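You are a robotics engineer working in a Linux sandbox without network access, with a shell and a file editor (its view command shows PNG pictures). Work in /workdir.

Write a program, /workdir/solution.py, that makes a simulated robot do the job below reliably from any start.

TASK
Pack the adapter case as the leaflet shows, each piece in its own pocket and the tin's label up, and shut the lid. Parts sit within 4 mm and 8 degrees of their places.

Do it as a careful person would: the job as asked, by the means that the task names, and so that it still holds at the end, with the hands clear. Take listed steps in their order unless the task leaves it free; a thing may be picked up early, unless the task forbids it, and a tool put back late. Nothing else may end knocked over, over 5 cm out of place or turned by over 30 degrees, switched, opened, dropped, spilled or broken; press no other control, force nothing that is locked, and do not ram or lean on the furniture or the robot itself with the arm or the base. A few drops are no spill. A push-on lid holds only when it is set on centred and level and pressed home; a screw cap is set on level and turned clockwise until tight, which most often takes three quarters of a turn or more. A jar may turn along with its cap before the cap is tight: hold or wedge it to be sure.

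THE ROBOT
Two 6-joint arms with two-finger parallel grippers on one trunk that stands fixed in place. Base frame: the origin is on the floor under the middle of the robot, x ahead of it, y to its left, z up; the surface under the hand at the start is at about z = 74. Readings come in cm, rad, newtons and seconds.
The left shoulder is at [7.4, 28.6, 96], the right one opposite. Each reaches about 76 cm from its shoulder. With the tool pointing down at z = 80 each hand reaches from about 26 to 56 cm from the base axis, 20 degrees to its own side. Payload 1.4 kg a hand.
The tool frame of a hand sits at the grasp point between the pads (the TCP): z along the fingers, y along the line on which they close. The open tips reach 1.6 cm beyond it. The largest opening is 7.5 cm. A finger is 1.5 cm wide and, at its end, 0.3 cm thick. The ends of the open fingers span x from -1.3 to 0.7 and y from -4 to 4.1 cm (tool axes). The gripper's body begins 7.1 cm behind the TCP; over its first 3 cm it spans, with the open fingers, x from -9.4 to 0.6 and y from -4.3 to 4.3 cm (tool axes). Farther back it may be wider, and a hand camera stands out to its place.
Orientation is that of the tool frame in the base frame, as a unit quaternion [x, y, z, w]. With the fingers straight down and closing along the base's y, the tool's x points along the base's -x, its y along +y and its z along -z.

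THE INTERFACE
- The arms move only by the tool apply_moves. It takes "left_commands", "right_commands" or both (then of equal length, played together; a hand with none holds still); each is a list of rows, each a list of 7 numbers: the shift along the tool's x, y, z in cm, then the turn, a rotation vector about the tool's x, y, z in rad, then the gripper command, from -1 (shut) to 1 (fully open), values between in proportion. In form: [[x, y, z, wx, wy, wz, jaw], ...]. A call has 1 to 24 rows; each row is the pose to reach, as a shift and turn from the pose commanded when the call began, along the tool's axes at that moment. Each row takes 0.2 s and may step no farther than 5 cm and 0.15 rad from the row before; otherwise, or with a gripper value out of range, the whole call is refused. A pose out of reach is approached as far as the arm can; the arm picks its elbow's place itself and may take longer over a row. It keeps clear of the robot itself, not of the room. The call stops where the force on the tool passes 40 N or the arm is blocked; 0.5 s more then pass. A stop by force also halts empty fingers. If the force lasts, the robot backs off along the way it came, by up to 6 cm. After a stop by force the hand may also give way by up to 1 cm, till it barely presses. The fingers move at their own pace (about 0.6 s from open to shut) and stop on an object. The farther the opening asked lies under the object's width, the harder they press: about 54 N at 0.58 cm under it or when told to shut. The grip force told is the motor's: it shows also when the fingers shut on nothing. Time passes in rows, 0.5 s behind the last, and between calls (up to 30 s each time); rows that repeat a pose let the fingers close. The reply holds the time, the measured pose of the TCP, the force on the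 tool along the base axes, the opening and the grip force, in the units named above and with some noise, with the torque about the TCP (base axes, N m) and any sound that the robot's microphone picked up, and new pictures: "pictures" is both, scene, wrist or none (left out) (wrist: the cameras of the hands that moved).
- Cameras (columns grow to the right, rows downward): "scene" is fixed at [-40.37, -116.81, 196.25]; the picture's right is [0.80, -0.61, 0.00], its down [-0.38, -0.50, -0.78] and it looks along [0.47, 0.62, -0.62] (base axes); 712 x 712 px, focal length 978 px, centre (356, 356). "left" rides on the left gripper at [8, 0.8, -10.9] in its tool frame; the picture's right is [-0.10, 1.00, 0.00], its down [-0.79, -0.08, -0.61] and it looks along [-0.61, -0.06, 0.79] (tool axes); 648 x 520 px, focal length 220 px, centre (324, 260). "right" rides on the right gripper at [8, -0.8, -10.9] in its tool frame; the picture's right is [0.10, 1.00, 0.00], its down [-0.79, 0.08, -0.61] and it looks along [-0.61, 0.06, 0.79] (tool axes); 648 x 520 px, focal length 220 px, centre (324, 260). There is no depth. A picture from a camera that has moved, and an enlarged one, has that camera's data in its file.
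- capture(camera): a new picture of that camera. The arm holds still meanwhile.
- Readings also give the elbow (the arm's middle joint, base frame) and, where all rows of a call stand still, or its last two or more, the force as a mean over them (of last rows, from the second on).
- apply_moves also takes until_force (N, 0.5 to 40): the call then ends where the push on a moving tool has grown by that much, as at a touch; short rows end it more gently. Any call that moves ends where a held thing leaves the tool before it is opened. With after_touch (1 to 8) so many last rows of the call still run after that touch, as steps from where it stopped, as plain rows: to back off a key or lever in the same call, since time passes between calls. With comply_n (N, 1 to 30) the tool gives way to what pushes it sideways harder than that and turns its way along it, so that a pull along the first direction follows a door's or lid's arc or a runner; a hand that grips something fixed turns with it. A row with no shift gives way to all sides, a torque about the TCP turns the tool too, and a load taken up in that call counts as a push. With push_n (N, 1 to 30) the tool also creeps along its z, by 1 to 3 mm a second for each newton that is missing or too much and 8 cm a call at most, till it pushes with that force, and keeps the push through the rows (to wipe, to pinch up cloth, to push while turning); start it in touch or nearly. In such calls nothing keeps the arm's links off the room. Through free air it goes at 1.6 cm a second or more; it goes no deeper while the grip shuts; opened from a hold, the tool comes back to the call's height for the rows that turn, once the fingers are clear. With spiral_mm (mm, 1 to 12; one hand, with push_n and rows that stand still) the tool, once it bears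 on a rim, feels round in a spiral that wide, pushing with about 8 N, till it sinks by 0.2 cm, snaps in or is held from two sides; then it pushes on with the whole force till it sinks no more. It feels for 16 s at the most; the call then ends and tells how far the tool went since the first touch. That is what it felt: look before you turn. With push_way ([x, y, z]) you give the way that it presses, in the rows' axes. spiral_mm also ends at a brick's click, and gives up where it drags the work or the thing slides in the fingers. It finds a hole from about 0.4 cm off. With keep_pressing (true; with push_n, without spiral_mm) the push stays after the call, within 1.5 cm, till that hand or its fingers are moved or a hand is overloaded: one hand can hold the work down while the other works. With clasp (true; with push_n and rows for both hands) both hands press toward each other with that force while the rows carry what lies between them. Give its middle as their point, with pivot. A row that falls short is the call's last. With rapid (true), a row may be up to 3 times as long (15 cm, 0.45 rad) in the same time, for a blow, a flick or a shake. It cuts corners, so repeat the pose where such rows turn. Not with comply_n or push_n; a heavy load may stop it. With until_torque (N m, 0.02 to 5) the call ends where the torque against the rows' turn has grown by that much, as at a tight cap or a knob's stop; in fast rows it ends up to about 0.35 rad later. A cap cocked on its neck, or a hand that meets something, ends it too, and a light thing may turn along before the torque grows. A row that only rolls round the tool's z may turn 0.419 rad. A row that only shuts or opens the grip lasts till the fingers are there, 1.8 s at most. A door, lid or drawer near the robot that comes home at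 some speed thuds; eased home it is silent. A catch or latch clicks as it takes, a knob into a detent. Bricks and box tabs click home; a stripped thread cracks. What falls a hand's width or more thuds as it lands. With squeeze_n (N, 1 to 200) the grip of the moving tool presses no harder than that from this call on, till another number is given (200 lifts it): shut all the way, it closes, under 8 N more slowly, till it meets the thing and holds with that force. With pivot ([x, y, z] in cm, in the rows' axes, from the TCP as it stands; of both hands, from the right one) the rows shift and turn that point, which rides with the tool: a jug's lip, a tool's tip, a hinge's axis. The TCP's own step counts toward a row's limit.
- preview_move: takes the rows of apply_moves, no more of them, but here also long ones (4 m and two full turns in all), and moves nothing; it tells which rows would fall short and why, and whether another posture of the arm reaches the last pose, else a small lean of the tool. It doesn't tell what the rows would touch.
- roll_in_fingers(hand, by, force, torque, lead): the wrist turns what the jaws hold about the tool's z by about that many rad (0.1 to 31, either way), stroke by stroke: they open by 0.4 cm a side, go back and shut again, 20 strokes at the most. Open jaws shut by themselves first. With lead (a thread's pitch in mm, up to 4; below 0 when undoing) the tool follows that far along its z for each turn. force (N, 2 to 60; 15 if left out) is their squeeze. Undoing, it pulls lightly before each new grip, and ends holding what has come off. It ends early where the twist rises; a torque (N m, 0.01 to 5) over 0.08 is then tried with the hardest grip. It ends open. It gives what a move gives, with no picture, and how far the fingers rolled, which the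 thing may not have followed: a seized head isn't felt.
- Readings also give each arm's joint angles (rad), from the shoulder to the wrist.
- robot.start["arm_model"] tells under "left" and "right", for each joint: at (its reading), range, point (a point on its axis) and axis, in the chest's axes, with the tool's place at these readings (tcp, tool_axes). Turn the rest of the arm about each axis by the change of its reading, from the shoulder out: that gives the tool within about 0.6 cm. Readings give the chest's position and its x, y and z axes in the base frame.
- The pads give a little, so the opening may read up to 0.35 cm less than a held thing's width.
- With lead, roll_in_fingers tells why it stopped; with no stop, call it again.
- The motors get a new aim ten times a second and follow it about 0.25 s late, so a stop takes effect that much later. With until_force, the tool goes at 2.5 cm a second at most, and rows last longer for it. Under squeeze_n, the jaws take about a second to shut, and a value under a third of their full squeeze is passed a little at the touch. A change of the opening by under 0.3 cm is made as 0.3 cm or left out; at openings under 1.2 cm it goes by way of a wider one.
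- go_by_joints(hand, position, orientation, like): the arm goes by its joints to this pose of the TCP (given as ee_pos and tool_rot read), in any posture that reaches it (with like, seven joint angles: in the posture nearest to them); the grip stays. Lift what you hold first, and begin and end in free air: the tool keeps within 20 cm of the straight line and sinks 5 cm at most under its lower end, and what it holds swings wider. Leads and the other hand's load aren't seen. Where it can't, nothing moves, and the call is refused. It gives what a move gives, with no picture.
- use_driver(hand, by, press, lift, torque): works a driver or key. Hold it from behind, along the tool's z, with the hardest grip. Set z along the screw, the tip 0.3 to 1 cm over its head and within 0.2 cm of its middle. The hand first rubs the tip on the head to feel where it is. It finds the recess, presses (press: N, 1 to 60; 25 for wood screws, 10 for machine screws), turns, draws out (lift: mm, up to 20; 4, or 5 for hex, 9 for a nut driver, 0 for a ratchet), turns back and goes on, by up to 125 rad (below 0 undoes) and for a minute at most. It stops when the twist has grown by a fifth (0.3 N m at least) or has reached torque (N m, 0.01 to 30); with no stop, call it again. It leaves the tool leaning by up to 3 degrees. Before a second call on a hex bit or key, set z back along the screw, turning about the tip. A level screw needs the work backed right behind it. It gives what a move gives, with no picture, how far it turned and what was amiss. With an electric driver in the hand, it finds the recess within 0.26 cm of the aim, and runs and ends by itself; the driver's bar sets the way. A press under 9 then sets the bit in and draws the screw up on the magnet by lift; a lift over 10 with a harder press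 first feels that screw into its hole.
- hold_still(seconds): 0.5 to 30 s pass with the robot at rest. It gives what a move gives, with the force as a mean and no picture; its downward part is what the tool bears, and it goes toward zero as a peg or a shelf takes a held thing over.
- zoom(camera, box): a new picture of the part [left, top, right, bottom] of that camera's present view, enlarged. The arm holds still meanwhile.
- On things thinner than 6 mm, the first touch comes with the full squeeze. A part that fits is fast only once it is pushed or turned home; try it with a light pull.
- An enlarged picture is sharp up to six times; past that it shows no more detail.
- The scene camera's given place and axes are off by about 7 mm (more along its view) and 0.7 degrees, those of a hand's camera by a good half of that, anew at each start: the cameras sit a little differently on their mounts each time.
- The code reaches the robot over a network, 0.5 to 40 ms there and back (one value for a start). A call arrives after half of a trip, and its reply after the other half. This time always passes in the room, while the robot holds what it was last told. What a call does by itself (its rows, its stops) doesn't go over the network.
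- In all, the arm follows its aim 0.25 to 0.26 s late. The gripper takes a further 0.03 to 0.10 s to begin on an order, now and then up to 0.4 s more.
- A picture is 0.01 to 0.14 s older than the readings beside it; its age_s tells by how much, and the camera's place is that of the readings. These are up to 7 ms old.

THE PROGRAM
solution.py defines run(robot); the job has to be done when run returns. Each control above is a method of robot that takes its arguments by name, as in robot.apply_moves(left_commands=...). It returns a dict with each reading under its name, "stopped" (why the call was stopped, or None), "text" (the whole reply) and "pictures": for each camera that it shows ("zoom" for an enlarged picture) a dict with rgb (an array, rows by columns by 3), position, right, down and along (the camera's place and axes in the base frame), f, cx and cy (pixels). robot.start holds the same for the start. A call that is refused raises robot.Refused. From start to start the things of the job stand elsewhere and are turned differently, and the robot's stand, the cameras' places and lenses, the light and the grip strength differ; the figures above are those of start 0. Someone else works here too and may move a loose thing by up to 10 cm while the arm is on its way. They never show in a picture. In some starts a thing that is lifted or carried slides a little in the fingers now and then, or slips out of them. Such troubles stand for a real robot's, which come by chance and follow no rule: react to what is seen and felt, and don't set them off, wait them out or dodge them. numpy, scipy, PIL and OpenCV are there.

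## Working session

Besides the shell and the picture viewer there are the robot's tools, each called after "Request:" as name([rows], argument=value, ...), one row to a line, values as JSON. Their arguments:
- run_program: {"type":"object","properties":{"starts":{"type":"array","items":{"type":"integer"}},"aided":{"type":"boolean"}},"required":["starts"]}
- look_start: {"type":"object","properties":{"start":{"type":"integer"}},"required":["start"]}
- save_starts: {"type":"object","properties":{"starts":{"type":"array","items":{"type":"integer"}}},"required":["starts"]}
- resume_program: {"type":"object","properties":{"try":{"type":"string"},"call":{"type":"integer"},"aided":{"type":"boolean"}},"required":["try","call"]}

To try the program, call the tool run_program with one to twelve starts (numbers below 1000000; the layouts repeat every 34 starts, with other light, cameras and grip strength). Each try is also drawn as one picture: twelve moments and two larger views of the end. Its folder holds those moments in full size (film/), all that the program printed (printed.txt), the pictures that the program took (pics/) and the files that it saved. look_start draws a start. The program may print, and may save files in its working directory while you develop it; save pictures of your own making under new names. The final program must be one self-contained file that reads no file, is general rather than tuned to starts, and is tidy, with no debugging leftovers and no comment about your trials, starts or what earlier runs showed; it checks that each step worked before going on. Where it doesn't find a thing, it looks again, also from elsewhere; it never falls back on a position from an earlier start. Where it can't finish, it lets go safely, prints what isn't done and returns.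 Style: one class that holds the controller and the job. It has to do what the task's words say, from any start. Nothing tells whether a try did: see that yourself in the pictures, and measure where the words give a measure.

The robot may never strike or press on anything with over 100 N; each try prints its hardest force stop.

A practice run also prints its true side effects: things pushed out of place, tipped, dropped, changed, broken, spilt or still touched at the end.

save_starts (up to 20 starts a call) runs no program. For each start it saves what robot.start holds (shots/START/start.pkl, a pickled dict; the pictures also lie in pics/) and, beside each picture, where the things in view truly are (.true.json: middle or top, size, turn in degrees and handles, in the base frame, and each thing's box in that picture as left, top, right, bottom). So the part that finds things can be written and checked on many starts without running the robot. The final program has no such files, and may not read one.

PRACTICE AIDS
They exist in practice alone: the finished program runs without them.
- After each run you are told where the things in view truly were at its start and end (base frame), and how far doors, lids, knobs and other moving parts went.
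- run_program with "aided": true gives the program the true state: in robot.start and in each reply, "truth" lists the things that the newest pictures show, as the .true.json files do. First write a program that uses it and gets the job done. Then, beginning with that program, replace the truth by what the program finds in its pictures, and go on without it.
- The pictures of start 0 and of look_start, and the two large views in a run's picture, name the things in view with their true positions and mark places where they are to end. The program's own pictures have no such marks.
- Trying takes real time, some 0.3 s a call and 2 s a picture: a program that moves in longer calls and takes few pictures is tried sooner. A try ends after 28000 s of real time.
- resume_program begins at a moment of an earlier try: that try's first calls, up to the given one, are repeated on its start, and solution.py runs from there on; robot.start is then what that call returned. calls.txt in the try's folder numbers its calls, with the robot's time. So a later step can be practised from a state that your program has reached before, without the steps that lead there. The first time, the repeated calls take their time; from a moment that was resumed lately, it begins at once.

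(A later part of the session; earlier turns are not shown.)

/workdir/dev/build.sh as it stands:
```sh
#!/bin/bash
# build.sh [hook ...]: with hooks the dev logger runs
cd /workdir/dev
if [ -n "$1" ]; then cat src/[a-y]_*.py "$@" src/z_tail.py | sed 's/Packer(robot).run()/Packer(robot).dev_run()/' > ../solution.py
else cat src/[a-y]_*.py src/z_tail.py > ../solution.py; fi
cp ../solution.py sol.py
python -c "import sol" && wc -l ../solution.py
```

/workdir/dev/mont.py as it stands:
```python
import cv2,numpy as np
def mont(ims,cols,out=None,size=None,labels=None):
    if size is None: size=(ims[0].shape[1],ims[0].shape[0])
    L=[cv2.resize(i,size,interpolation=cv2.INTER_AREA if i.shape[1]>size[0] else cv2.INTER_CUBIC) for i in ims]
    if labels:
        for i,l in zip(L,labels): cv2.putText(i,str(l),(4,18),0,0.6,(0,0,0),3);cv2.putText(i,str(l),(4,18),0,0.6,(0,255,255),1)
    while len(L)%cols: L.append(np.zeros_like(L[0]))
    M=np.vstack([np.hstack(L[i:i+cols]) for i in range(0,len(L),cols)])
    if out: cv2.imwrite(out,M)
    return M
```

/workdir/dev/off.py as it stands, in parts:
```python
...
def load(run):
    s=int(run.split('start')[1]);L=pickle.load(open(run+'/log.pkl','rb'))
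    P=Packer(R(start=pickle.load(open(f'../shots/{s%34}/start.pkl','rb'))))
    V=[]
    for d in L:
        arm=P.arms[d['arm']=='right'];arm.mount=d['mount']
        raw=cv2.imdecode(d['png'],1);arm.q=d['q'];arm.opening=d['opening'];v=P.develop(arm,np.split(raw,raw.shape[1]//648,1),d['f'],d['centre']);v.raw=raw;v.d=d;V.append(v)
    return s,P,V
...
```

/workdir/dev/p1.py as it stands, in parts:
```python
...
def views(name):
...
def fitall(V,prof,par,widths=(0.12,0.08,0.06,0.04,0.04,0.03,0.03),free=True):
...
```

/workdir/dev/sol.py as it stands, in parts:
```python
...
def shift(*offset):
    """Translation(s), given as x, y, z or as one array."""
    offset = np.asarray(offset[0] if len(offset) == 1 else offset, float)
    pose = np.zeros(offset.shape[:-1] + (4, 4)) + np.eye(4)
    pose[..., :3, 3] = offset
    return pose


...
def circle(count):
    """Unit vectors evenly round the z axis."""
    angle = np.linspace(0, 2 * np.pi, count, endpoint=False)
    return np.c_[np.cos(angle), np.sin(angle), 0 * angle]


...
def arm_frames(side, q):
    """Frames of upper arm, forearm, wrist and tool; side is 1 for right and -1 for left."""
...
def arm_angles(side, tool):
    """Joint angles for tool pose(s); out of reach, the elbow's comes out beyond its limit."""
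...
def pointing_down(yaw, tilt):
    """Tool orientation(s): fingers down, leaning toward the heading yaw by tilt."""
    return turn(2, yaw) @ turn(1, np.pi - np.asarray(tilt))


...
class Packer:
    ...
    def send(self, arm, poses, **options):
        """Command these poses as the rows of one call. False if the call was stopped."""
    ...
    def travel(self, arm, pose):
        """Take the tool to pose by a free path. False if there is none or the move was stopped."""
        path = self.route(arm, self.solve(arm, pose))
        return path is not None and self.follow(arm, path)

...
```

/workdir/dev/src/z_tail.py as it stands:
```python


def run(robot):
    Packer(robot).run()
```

View /workdir/dev/m0.png

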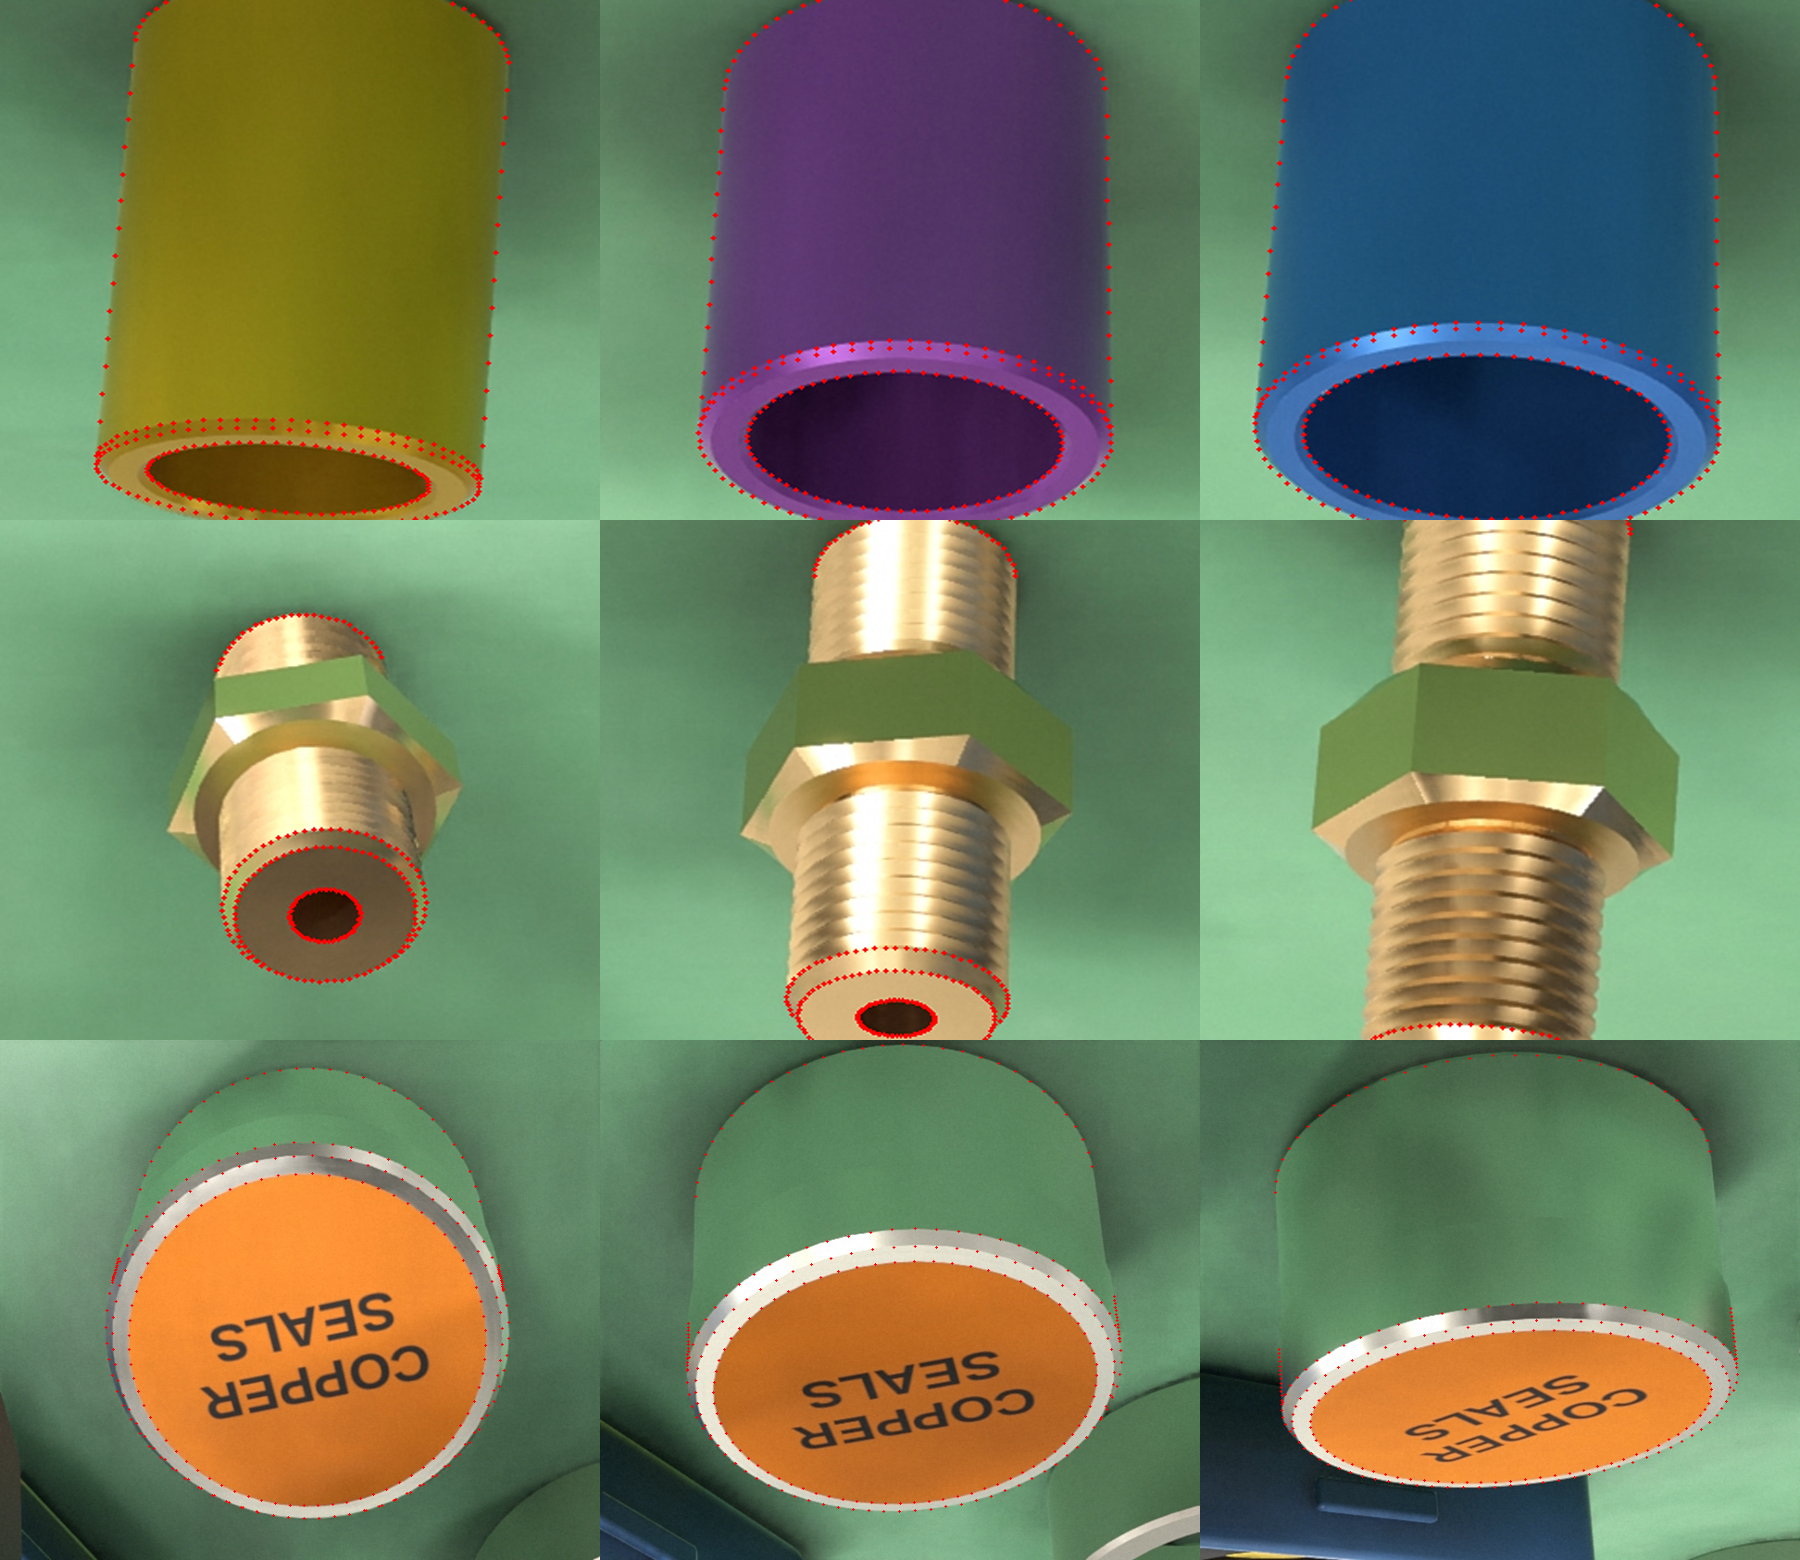

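```bash
cd /workdir/dev; cat > p2.py <<'E'
from p1 import *
ims=[]
def sleeve(R): return lambda b,c,cz,cb,H:([(b,0),(R-cb,0),(R,cb),(R,H-cz),(R-c,H),(b+.05,H),(b,H-.05)],[2,3,4,5,6],[(R,.3,H-.3)])
for n,R_ in(('yellow',1.15),('purple',1.3),('blue',1.45)):
    V=views(n)
    ims+=fitall(V,sleeve(R_),(R_-.3,.1,.1,.1,3.2),widths=(0.1,0.06,0.04,0.03,0.025,0.02,0.02),free=False)[1:2]
    fitall(V,sleeve(R_),(R_-.3,.1,.1,.1,3.2),widths=(0.025,0.02,0.02))
brass=lambda c,cz,h,cb,r,rc,zc:([(h,0),(r-cb,0),(r,cb),(r,1.6),(1.,1.6),(1.,zc-.15),(rc,zc),(r,zc),(r,4.2-cz),(r-c,4.2),(h,4.2)],[2,6,8,9,10],[(r+.004,.3,1.3),(r+.004,2.9,3.9)])
ims+=fitall(views('adapter'),brass,(.08,.13,.23,.13,.675,.88,2.6))[:6]
ims=[i[40:480,104:544] for i in ims]
mont(ims,3,'m0.png',(600,600))
E
time python p2.py 2>&1 | sed 's/np.float64//g'; python - <<'E'
import json
t=json.load(open('/workdir/shots/2/pics/000_scene.true.json'))
for x in (t if isinstance(t,list) else t['things']): print({k:v for k,v in x.items() if k!='box'})
E
```

```text
[0.85, 0.1, 0.1, 0.1, 3.2] med 0.5
  tilt vs kin [(2.3), (0.4), (0.4), (0.5), (2.0)]  z [(-0.23), (0.0), (0.11), (0.22), (0.03)]
[0.844, 0.077, 0.088, 0.082, 3.202] med 0.25
  tilt vs kin [(1.9), (0.3), (0.5), (0.5), (1.6)]  z [(-0.26), (-0.02), (0.12), (0.2), (0.01)]
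[1.0, 0.1, 0.1, 0.1, 3.2] med 0.5
  tilt vs kin [(1.3), (0.8), (0.5), (0.9), (0.7), (2.2)]  z [(-0.2), (-0.14), (-0.14), (-0.07), (0.01), (-0.04)]
[0.994, 0.078, 0.089, 0.072, 3.2] med 0.24
  tilt vs kin [(1.1), (0.6), (0.5), (0.7), (0.4), (1.6)]  z [(-0.2), (-0.17), (-0.16), (-0.07), (-0.01), (-0.04)]
[1.15, 0.1, 0.1, 0.1, 3.2] med 0.5
  tilt vs kin [(1.3), (1.1), (3.5), (0.5), (0.4), (1.7)]  z [(-0.13), (-0.12), (-0.35), (0.03), (0.11), (0.02)]
[1.144, 0.078, 0.088, 0.077, 3.198] med 0.25
  tilt vs kin [(1.2), (0.9), (3.2), (0.3), (0.2), (1.4)]  z [(-0.14), (-0.13), (-0.37), (0.03), (0.09), (0.01)]
[0.087, 0.158, 0.275, -0.462, 0.794, 1.017, 2.372] med 0.19
  tilt vs kin [(0.9), (0.3), (0.7), (0.7), (0.5), (0.8), (0.6)]  z [(-2.27), (-1.32), (-0.93), (-2.26), (-1.8), (-0.85), (-0.42)]
{'name': 'adapter case', 'centre': [34.0, 3.5, 75.3], 'size': [23.0, 15.0, 2.6], 'yaw': -175.0, 'tilt': 0, 'foot_top_z': [74.0, 76.6]}
{'name': 'large pilot ring', 'centre': [46.0, 19.4, 75.1], 'size': [6.0, 6.0, 2.2], 'yaw': 94.0, 'tilt': 0, 'foot_top_z': [74.0, 76.2]}
{'name': 'large drive hub', 'centre': [31.6, 35.9, 76.1], 'size': [4.5, 4.5, 4.2], 'yaw': -14.0, 'tilt': 0, 'foot_top_z': [74.0, 78.2]}
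{'name': 'small pilot ring', 'centre': [56.3, 6.9, 75.1], 'size': [5.0, 5.0, 2.2], 'yaw': -45.0, 'tilt': 0, 'foot_top_z': [74.0, 76.2]}
{'name': 'small drive hub', 'centre': [27.0, 21.0, 75.9], 'size': [3.5, 3.5, 3.8], 'yaw': -81.0, 'tilt': 0, 'foot_top_z': [74.0, 77.8]}
{'name': 'red injector sleeve', 'centre': [30.3, -26.5, 75.6], 'size': [2.0, 2.0, 3.2], 'yaw': -51.0, 'tilt': 0, 'foot_top_z': [74.0, 77.2]}
{'name': 'yellow injector sleeve', 'centre': [57.9, -8.1, 75.6], 'size': [2.3, 2.3, 3.2], 'yaw': 111.0, 'tilt': 0, 'foot_top_z': [74.0, 77.2]}
{'name': 'purple injector sleeve', 'centre': [51.5, -27.9, 75.6], 'size': [2.6, 2.6, 3.2], 'yaw': 68.0, 'tilt': 0, 'foot_top_z': [74.0, 77.2]}
{'name': 'blue injector sleeve', 'centre': [32.9, -34.2, 75.6], 'size': [2.9, 2.9, 3.2], 'yaw': -81.0, 'tilt': 0, 'foot_top_z': [74.0, 77.2]}
{'name': 'brass adapter', 'centre': [43.7, -24.3, 76.1], 'size': [2.2, 1.9, 4.2], 'yaw': 174.0, 'tilt': 0, 'foot_top_z': [74.0, 78.2]}
{'name': 'brass adapter', 'centre': [40.6, -18.1, 76.1], 'size': [2.2, 1.9, 4.2], 'yaw': -128.0, 'tilt': 0, 'foot_top_z': [74.0, 78.2]}
{'name': 'seal tin', 'centre': [37.8, 17.3, 75.3], 'size': [5.2, 5.2, 2.6], 'yaw': -105.0, 'tilt': 0, 'foot_top_z': [74.0, 76.6]}
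{'name': 'blue square plug', 'centre': [29.0, 62.3, 74.8], 'size': [1.8, 1.6, 4.8], 'yaw': 180.0, 'tilt': 90, 'foot_top_z': [74.0, 75.6]}
{'name': 'yellow square plug', 'centre': [24.0, 62.3, 74.8], 'size': [1.8, 1.6, 4.8], 'yaw': 180.0, 'tilt': 90, 'foot_top_z': [74.0, 75.6]}
{'name': 'red square plug', 'centre': [34.0, 62.3, 74.8], 'size': [1.8, 1.6, 4.8], 'yaw': 180.0, 'tilt': 90, 'foot_top_z': [74.0, 75.6]}
{'name': 'green square plug', 'centre': [39.0, 62.3, 74.8], 'size': [1.8, 1.6, 4.8], 'yaw': 180.0, 'tilt': 90, 'foot_top_z': [74.0, 75.6]}
real	0m22.029s
user	0m37.396s
sys	0m0.402s
```

View /workdir/dev/m0.png

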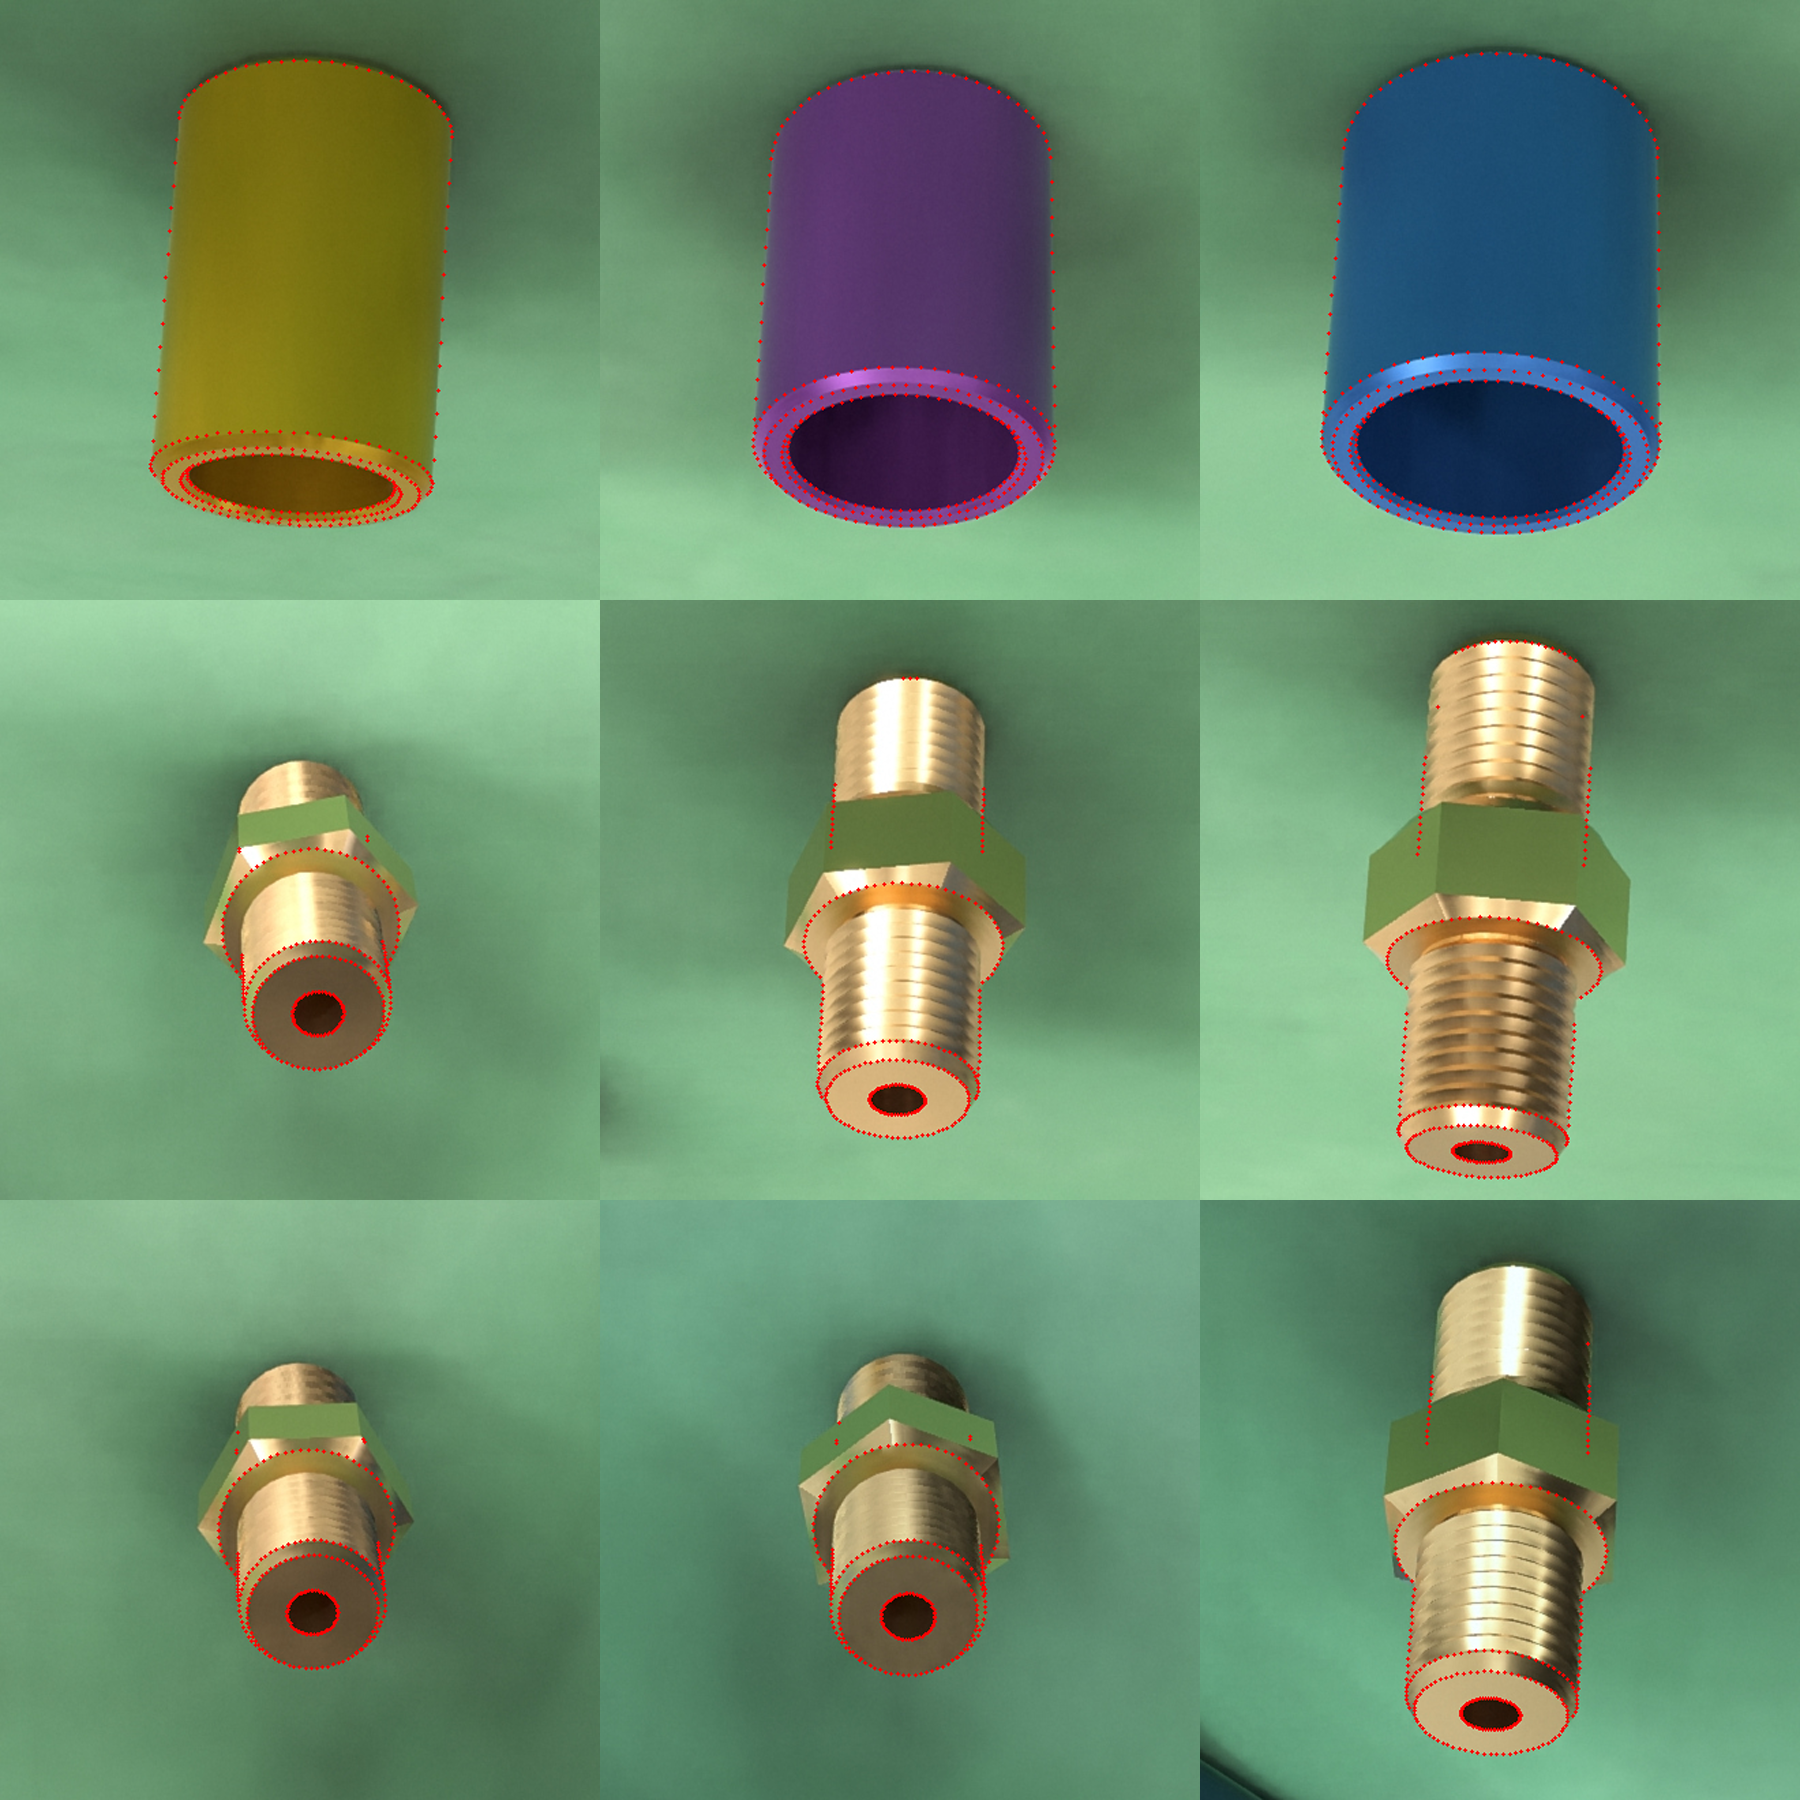

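```bash
cd /workdir/dev; cat > p2.py <<'E'
from p1 import *
brass=lambda c,cz,h,r,rc,zc,rs:([(h,0),(r-c,0),(r,cz),(r-.02,1.6),(1.,1.6),(1.,zc-.15),(rc,zc),(r-.02,zc),(r,4.2-cz),(r-c,4.2),(h,4.2)],[2,6,8,9,10],[(rs,.3,1.1),(rs,2.9,3.9)])
V=views('adapter')
ims=fitall(V,brass,(.08,.14,.24,.695,.89,2.6,.70))[:6]
ims=[i[40:480,104:544] for i in ims]
mont(ims,3,'m0.png',(500,500))
E
time python p2.py 2>&1 | sed 's/np.float64//g'; python lg.py -n -b 013_start2 22:31; cp m0.png m1.png; python p2.py >/dev/null; grep -n "view\|servo" ../runs/013_start2/trace.txt | sed -n 10,60p | cut -c1-90
```

```text
[0.078, 0.138, 0.241, 0.699, 0.891, 2.604, 0.698] med 0.2
  tilt vs kin [(1.2), (0.6), (1.0), (0.9), (0.5), (0.5), (1.3)]  z [(-0.24), (-0.12), (-0.2), (-0.21), (0.12), (0.24), (0.14)]
46:  view 9 ('pick', 'large ring') left 57.2
50:  view 10 ('pick', 'large ring') left 59.1
54:  view 11 ('shut', 'large ring') left 60.5
60:  view 12 ('place', 'large ring') left 65.1
62:servo large ring [-0.18 -0.41] 5.63 0.7
64:  view 13 ('place', 'large ring') left 67.5
66:servo large ring [ 0.04 -0.1 ] 2.6 0.6
68:  view 14 ('place', 'large ring') left 68.3
70:servo large ring [0.08 0.08] 2.56 0.3
72:  view 15 ('place', 'large ring') left 69.2
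74:servo large ring [0.07 0.06] 2.59 0.7
76:  view 16 ('place', 'large ring') left 70.3
78:servo large ring [-0.01  0.01] 2.0 0.1
80:  view 17 ('place', 'large ring') left 71.2
82:servo large ring [-0.18  0.08] 1.85 0.5
85:  view 18 ('after', 'large ring') left 73.9
91:  view 19 ('pick', 'small ring') left 79.0
95:  view 20 ('pick', 'small ring') left 80.9
99:  view 21 ('pick', 'small ring') left 81.7
103:  view 22 ('pick', 'small ring') left 82.6
107:  view 23 ('pick', 'small ring') left 83.5
111:  view 24 ('pick', 'small ring') left 84.4
115:  view 25 ('shut', 'small ring') left 85.9
121:  view 26 ('place', 'small ring') left 89.4
123:servo small ring [-0.04  0.09] 5.71 0.3
125:  view 27 ('place', 'small ring') left 91.8
127:servo small ring [-0.12  0.17] 3.2 0.8
129:  view 28 ('place', 'small ring') left 93.0
131:servo small ring [ 0.1  -0.02] 2.65 0.2
133:  view 29 ('place', 'small ring') left 94.4
135:servo small ring [-0.06  0.07] 1.98 0.4
137:  view 30 ('place', 'small ring') left 95.3
139:servo small ring [-0.07  0.11] 1.67 0.4
142:  view 31 ('after', 'small ring') left 98.1
148:  view 32 ('pick', 'large hub') left 103.2
152:  view 33 ('pick', 'large hub') left 104.3
156:  view 34 ('pick', 'large hub') left 105.9
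160:  view 35 ('pick', 'large hub') left 106.8
164:  view 36 ('shut', 'large hub') left 108.3
170:  view 37 ('place', 'large hub') left 113.8
172:servo large hub [-0.07 -0.39] 4.59 0.9
174:  view 38 ('place', 'large hub') left 115.1
176:servo large hub [ 0.02 -0.07] 3.85 0.3
178:  view 39 ('place', 'large hub') left 117.3
real	0m4.596s
user	0m7.633s
sys	0m0.118s
```

View /workdir/dev/m1.png

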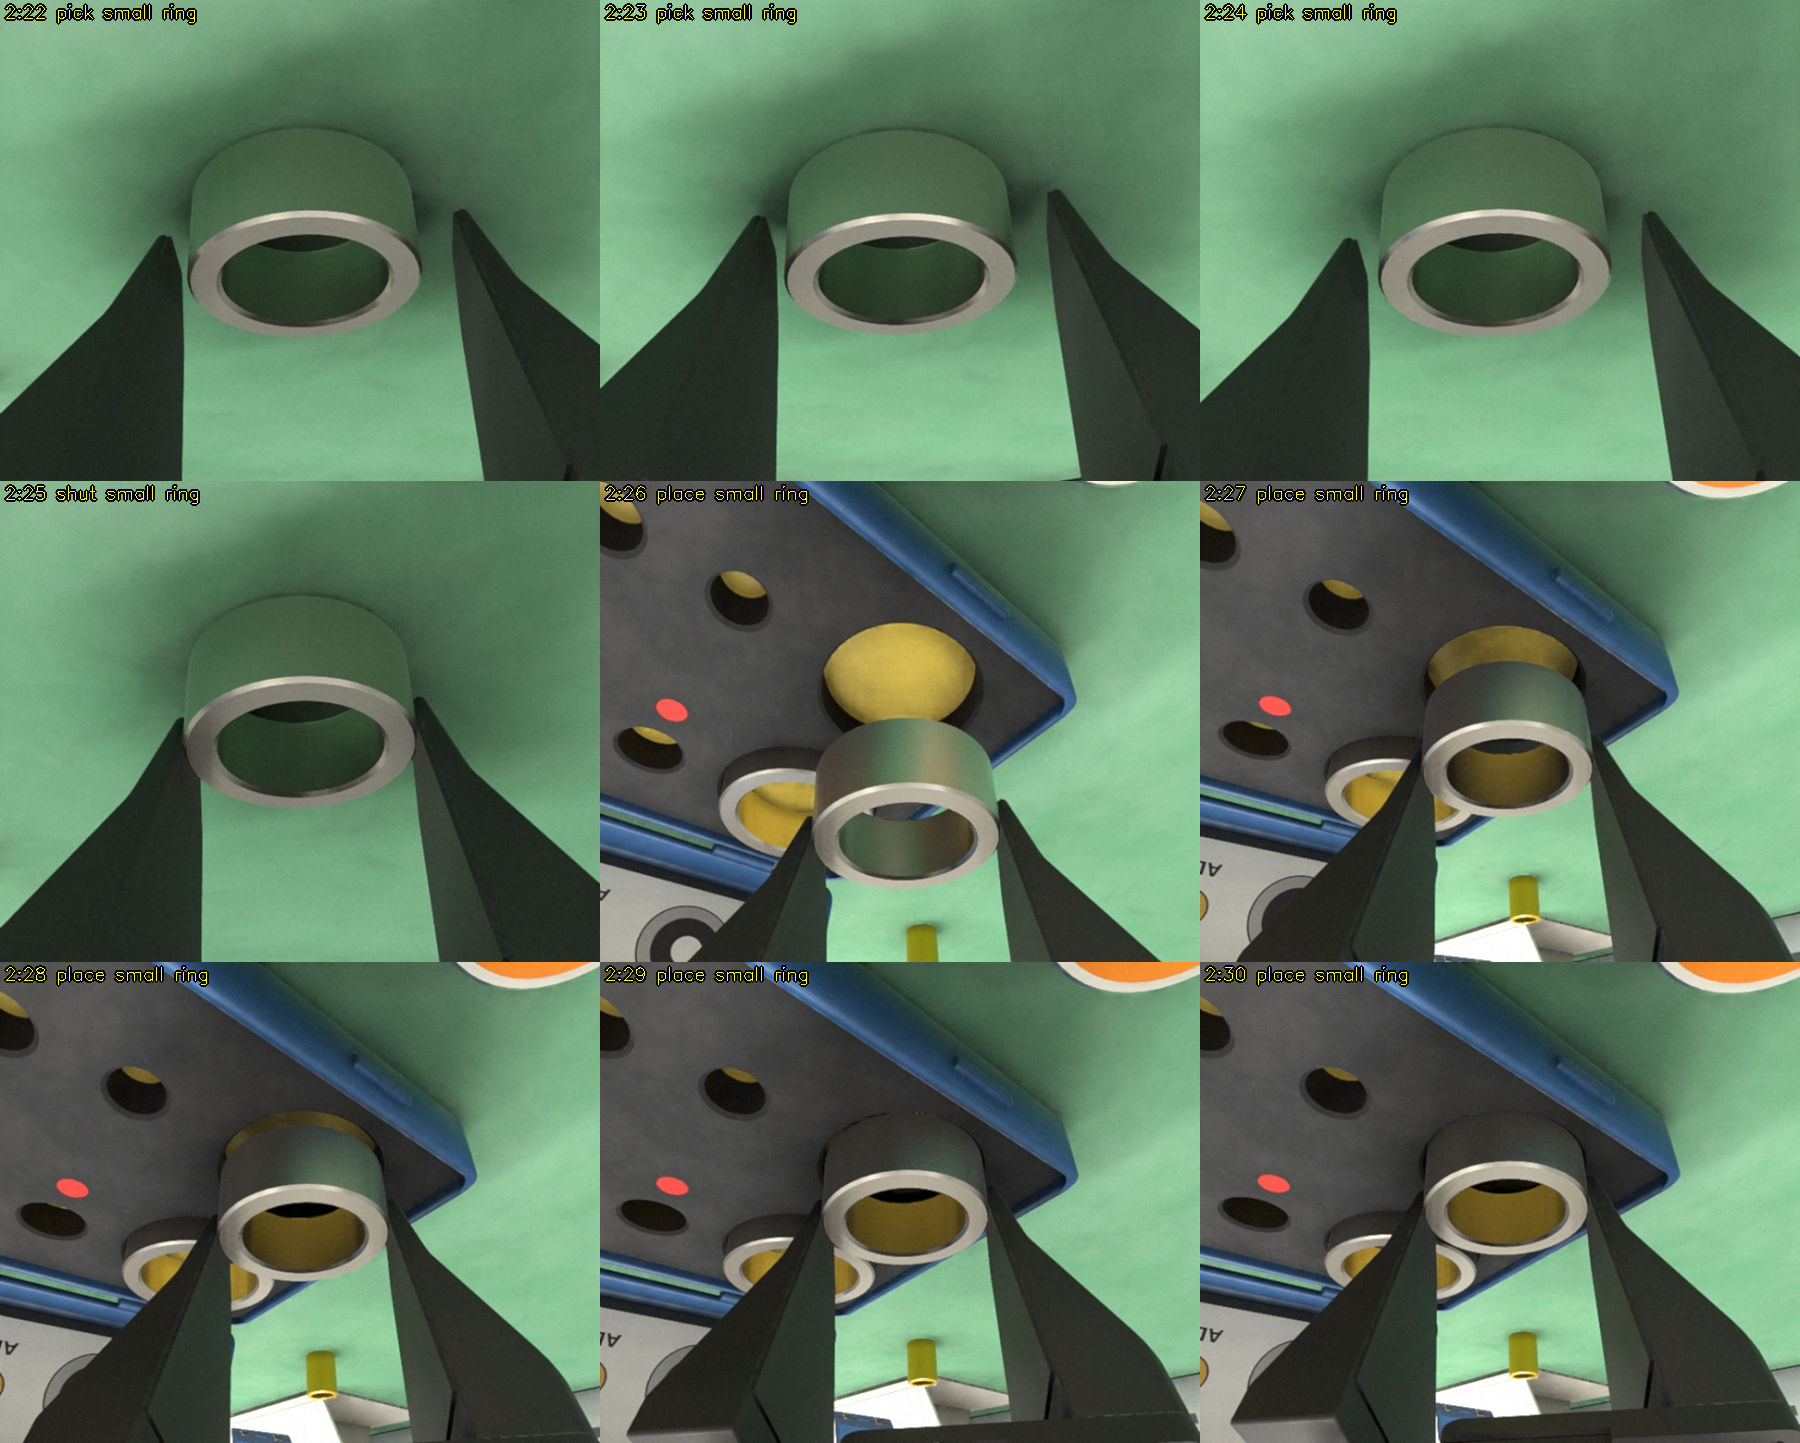

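```bash
cd /workdir/dev; cat > hook_j.py <<'E'

    def run(self):
        import pickle
        rng=np.random.default_rng(0);D=[]
        for arm,pose in ((self.arms[1],shift(42,-20,88)@pointing_down(0.3,0.2)),(self.arms[0],shift(52,22,88)@pointing_down(-0.5,0.5))):
            self.travel(arm,pose);base=arm.q.copy()
            for k in range(70):
                a0=arm_angles(arm.side,arm.aim);q0=arm.q.copy()
                if k<24: a1=a0+0.004*(1 if k<8 or k>=20 else -1)
                else: a1=a0+rng.choice([0.004,0.01,0.02])*rng.normal(size=6)+0.2*(base-a0)
                n=1 if k<45 else 4
                self.send(arm,arm_frames(arm.side,np.linspace(a0,a1,n+1)[1:])[-1]);q1=arm.q.copy()
                if k%5==0: self.send(arm,[arm.aim]*3)
                D.append((arm.name,k,a0,q0,a1,q1,arm.q.copy()))
        pickle.dump(D,open('j.pkl','wb'))
E
./build.sh hook_log.py hook_j.py
```

```text
1134 ../solution.py
```

Request:
run_program(starts=[2,13])

```text
start 2: the program ran to its end; ended at 169 s after 170 calls; force stops 0; side effects: none; picture: runs/015_start2/film.png
truly, at the start (base frame, cm): adapter case middle [34.0, 3.5, 75.3], turned -175.0 degrees; large pilot ring middle [46.0, 19.4, 75.1], turned 94.0 degrees; large drive hub middle [31.6, 35.9, 76.1], turned -14.0 degrees; small pilot ring middle [56.3, 6.9, 75.1], turned -45.0 degrees; small drive hub middle [27.0, 21.0, 75.9], turned -81.0 degrees; red injector sleeve middle [30.3, -26.5, 75.6], turned -51.0 degrees; yellow injector sleeve middle [57.9, -8.1, 75.6], turned 111.0 degrees; purple injector sleeve middle [51.5, -27.9, 75.6], turned 68.0 degrees; blue injector sleeve middle [32.9, -34.2, 75.6], turned -81.0 degrees; brass adapter middle [43.7, -24.3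, 76.1], turned 174.0 degrees; brass adapter middle [40.6, -18.1, 76.1], turned -128.0 degrees; seal tin middle [37.8, 17.3, 75.3], turned -105.0 degrees; blue square plug middle [29.0, 62.3, 74.8], turned 180.0 degrees; yellow square plug middle [24.0, 62.3, 74.8], turned 180.0 degrees; red square plug middle [34.0, 62.3, 74.8], turned 180.0 degrees; green square plug middle [39.0, 62.3, 74.8], turned 180.0 degrees
truly, at the end (base frame, cm): adapter case middle [34.0, 3.5, 75.3], turned -175.0 degrees; large pilot ring middle [46.0, 19.4, 75.1], turned 94.0 degrees; large drive hub middle [31.6, 35.9, 76.1], turned -14.0 degrees; small pilot ring middle [56.3, 6.9, 75.1], turned -45.0 degrees; small drive hub middle [27.0, 21.0, 75.9], turned -81.0 degrees; yellow injector sleeve middle [57.9, -8.1, 75.6], turned 111.0 degrees; purple injector sleeve middle [51.5, -27.9, 75.6], turned 68.0 degrees; blue injector sleeve middle [32.9, -34.2, 75.6], turned -81.0 degrees; brass adapter middle [43.7, -24.3, 76.1], turned 174.0 degrees; brass adapter middle [40.6, -18.1, 76.1], turned -128.0 degrees; seal tin middle [37.8, 17.3, 75.3], turned -105.0 degrees; adapter case lid middle [35.2, -8.6, 83.3], turned to 105.0 degrees (shut 0.0, open 105.0); leaflet middle [73.2, -35.2, 87.3], turned -91.0 degrees; green square plug middle [39.0, 62.3, 74.8], turned 180.0 degrees
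truly, parts that move: adapter case lid turns from 0 (shut) to 105 (open) degrees: 105 at the start, 105 to 105 on the way, 105 at the end

start 13: the program ran to its end; ended at 172 s after 170 calls; force stops 0; side effects: none; picture: runs/015_start13/film.png
truly, at the start (base frame, cm): adapter case middle [42.6, 6.2, 75.3], turned -178.0 degrees; large pilot ring middle [47.6, 38.7, 75.1], turned 83.0 degrees; large drive hub middle [39.3, 35.2, 76.1], turned -115.0 degrees; small pilot ring middle [26.3, 24.4, 75.1], turned 111.0 degrees; small drive hub middle [59.1, 26.1, 75.9], turned -62.0 degrees; red injector sleeve middle [37.2, 21.6, 75.6], turned -52.0 degrees; yellow injector sleeve middle [43.5, -13.2, 75.6], turned -110.0 degrees; purple injector sleeve middle [54.4, -20.5, 75.6], turned 48.0 degrees; blue injector sleeve middle [23.9, -6.8, 75.6], turned 162.0 degrees; brass adapter middle [31.7, -28.7, 76.1], turned 170.0 degrees; brass adapter middle [42.4, -25.3, 76.1], turned 96.0 degrees; seal tin middle [27.6, 35.0, 75.3], turned 71.0 degrees; adapter case lid middle [43.0, -6.0, 83.3], turned to 105.0 degrees (shut 0.0, open 105.0)
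truly, at the end (base frame, cm): adapter case middle [42.6, 6.2, 75.3], turned -178.0 degrees; large pilot ring middle [47.6, 38.7, 75.1], turned 83.0 degrees; large drive hub middle [39.3, 35.2, 76.1], turned -115.0 degrees; small pilot ring middle [26.3, 24.4, 75.1], turned 111.0 degrees; small drive hub middle [59.1, 26.1, 75.9], turned -62.0 degrees; red injector sleeve middle [37.2, 21.6, 75.6], turned -52.0 degrees; yellow injector sleeve middle [43.5, -13.2, 75.6], turned -110.0 degrees; purple injector sleeve middle [54.4, -20.5, 75.6], turned 48.0 degrees; blue injector sleeve middle [23.9, -6.8, 75.6], turned 162.0 degrees; brass adapter middle [31.7, -28.7, 76.1], turned 170.0 degrees; brass adapter middle [42.4, -25.3, 76.1], turned 96.0 degrees; seal tin middle [27.6, 35.0, 75.3], turned 71.0 degrees; adapter case lid middle [43.0, -6.0, 83.3], turned to 105.0 degrees (shut 0.0, open 105.0); leaflet middle [73.0, -19.0, 87.3], turned -81.0 degrees; nozzle carton middle [45.5, -54.5, 74.9], turned -82.0 degrees; o-ring carton middle [36.5, -54.5, 74.8], turned -96.0 degrees
truly, parts that move: adapter case lid turns from 0 (shut) to 105 (open) degrees: 105 at the start, 105 to 105 on the way, 105 at the end
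```

```bash
cd /workdir/dev; cat > j1.py <<'E'
import pickle,numpy as np,cv2
from mont import mont
ims=[]
for r in ('015_start2','015_start13'):
    D=pickle.load(open(f'../runs/{r}/j.pkl','rb'))
    for arm in ('right','left'):
        d=[x for x in D if x[0]==arm]
        a0,q0,a1,q1,q2=(np.array([x[i] for x in d])*1000 for i in range(2,7))
        print(r,arm,'creep',abs(q2-q1).max(0).round(1))
        for j in range(6):
            im=np.full((300,300,3),255,np.uint8);f=lambda x,y:(int(150+x*3.5),int(150-y*7))
            for g in range(-40,41,10): cv2.line(im,f(g,-30),f(g,30),(220,220,220));cv2.line(im,f(-45,g),f(45,g),(220,220,220))
            for k in range(len(d)): cv2.circle(im,f(a1[k,j]-q0[k,j],a1[k,j]-q1[k,j]),2,(255,0,0) if k<24 else (0,0,255) if k<45 else (0,150,0),-1)
            ims.append(im)
mont(ims,6,'m0.png')
E
python j1.py
```

```text
015_start2 right creep [3.3 1.8 1.7 2.4 2.5 1.1]
015_start2 left creep [1.8 2.6 3.5 4.8 2.3 2.4]
015_start13 right creep [2.  0.9 1.4 1.3 4.3 1.6]
015_start13 left creep [3.6 1.2 1.6 2.8 2.9 1.9]
```

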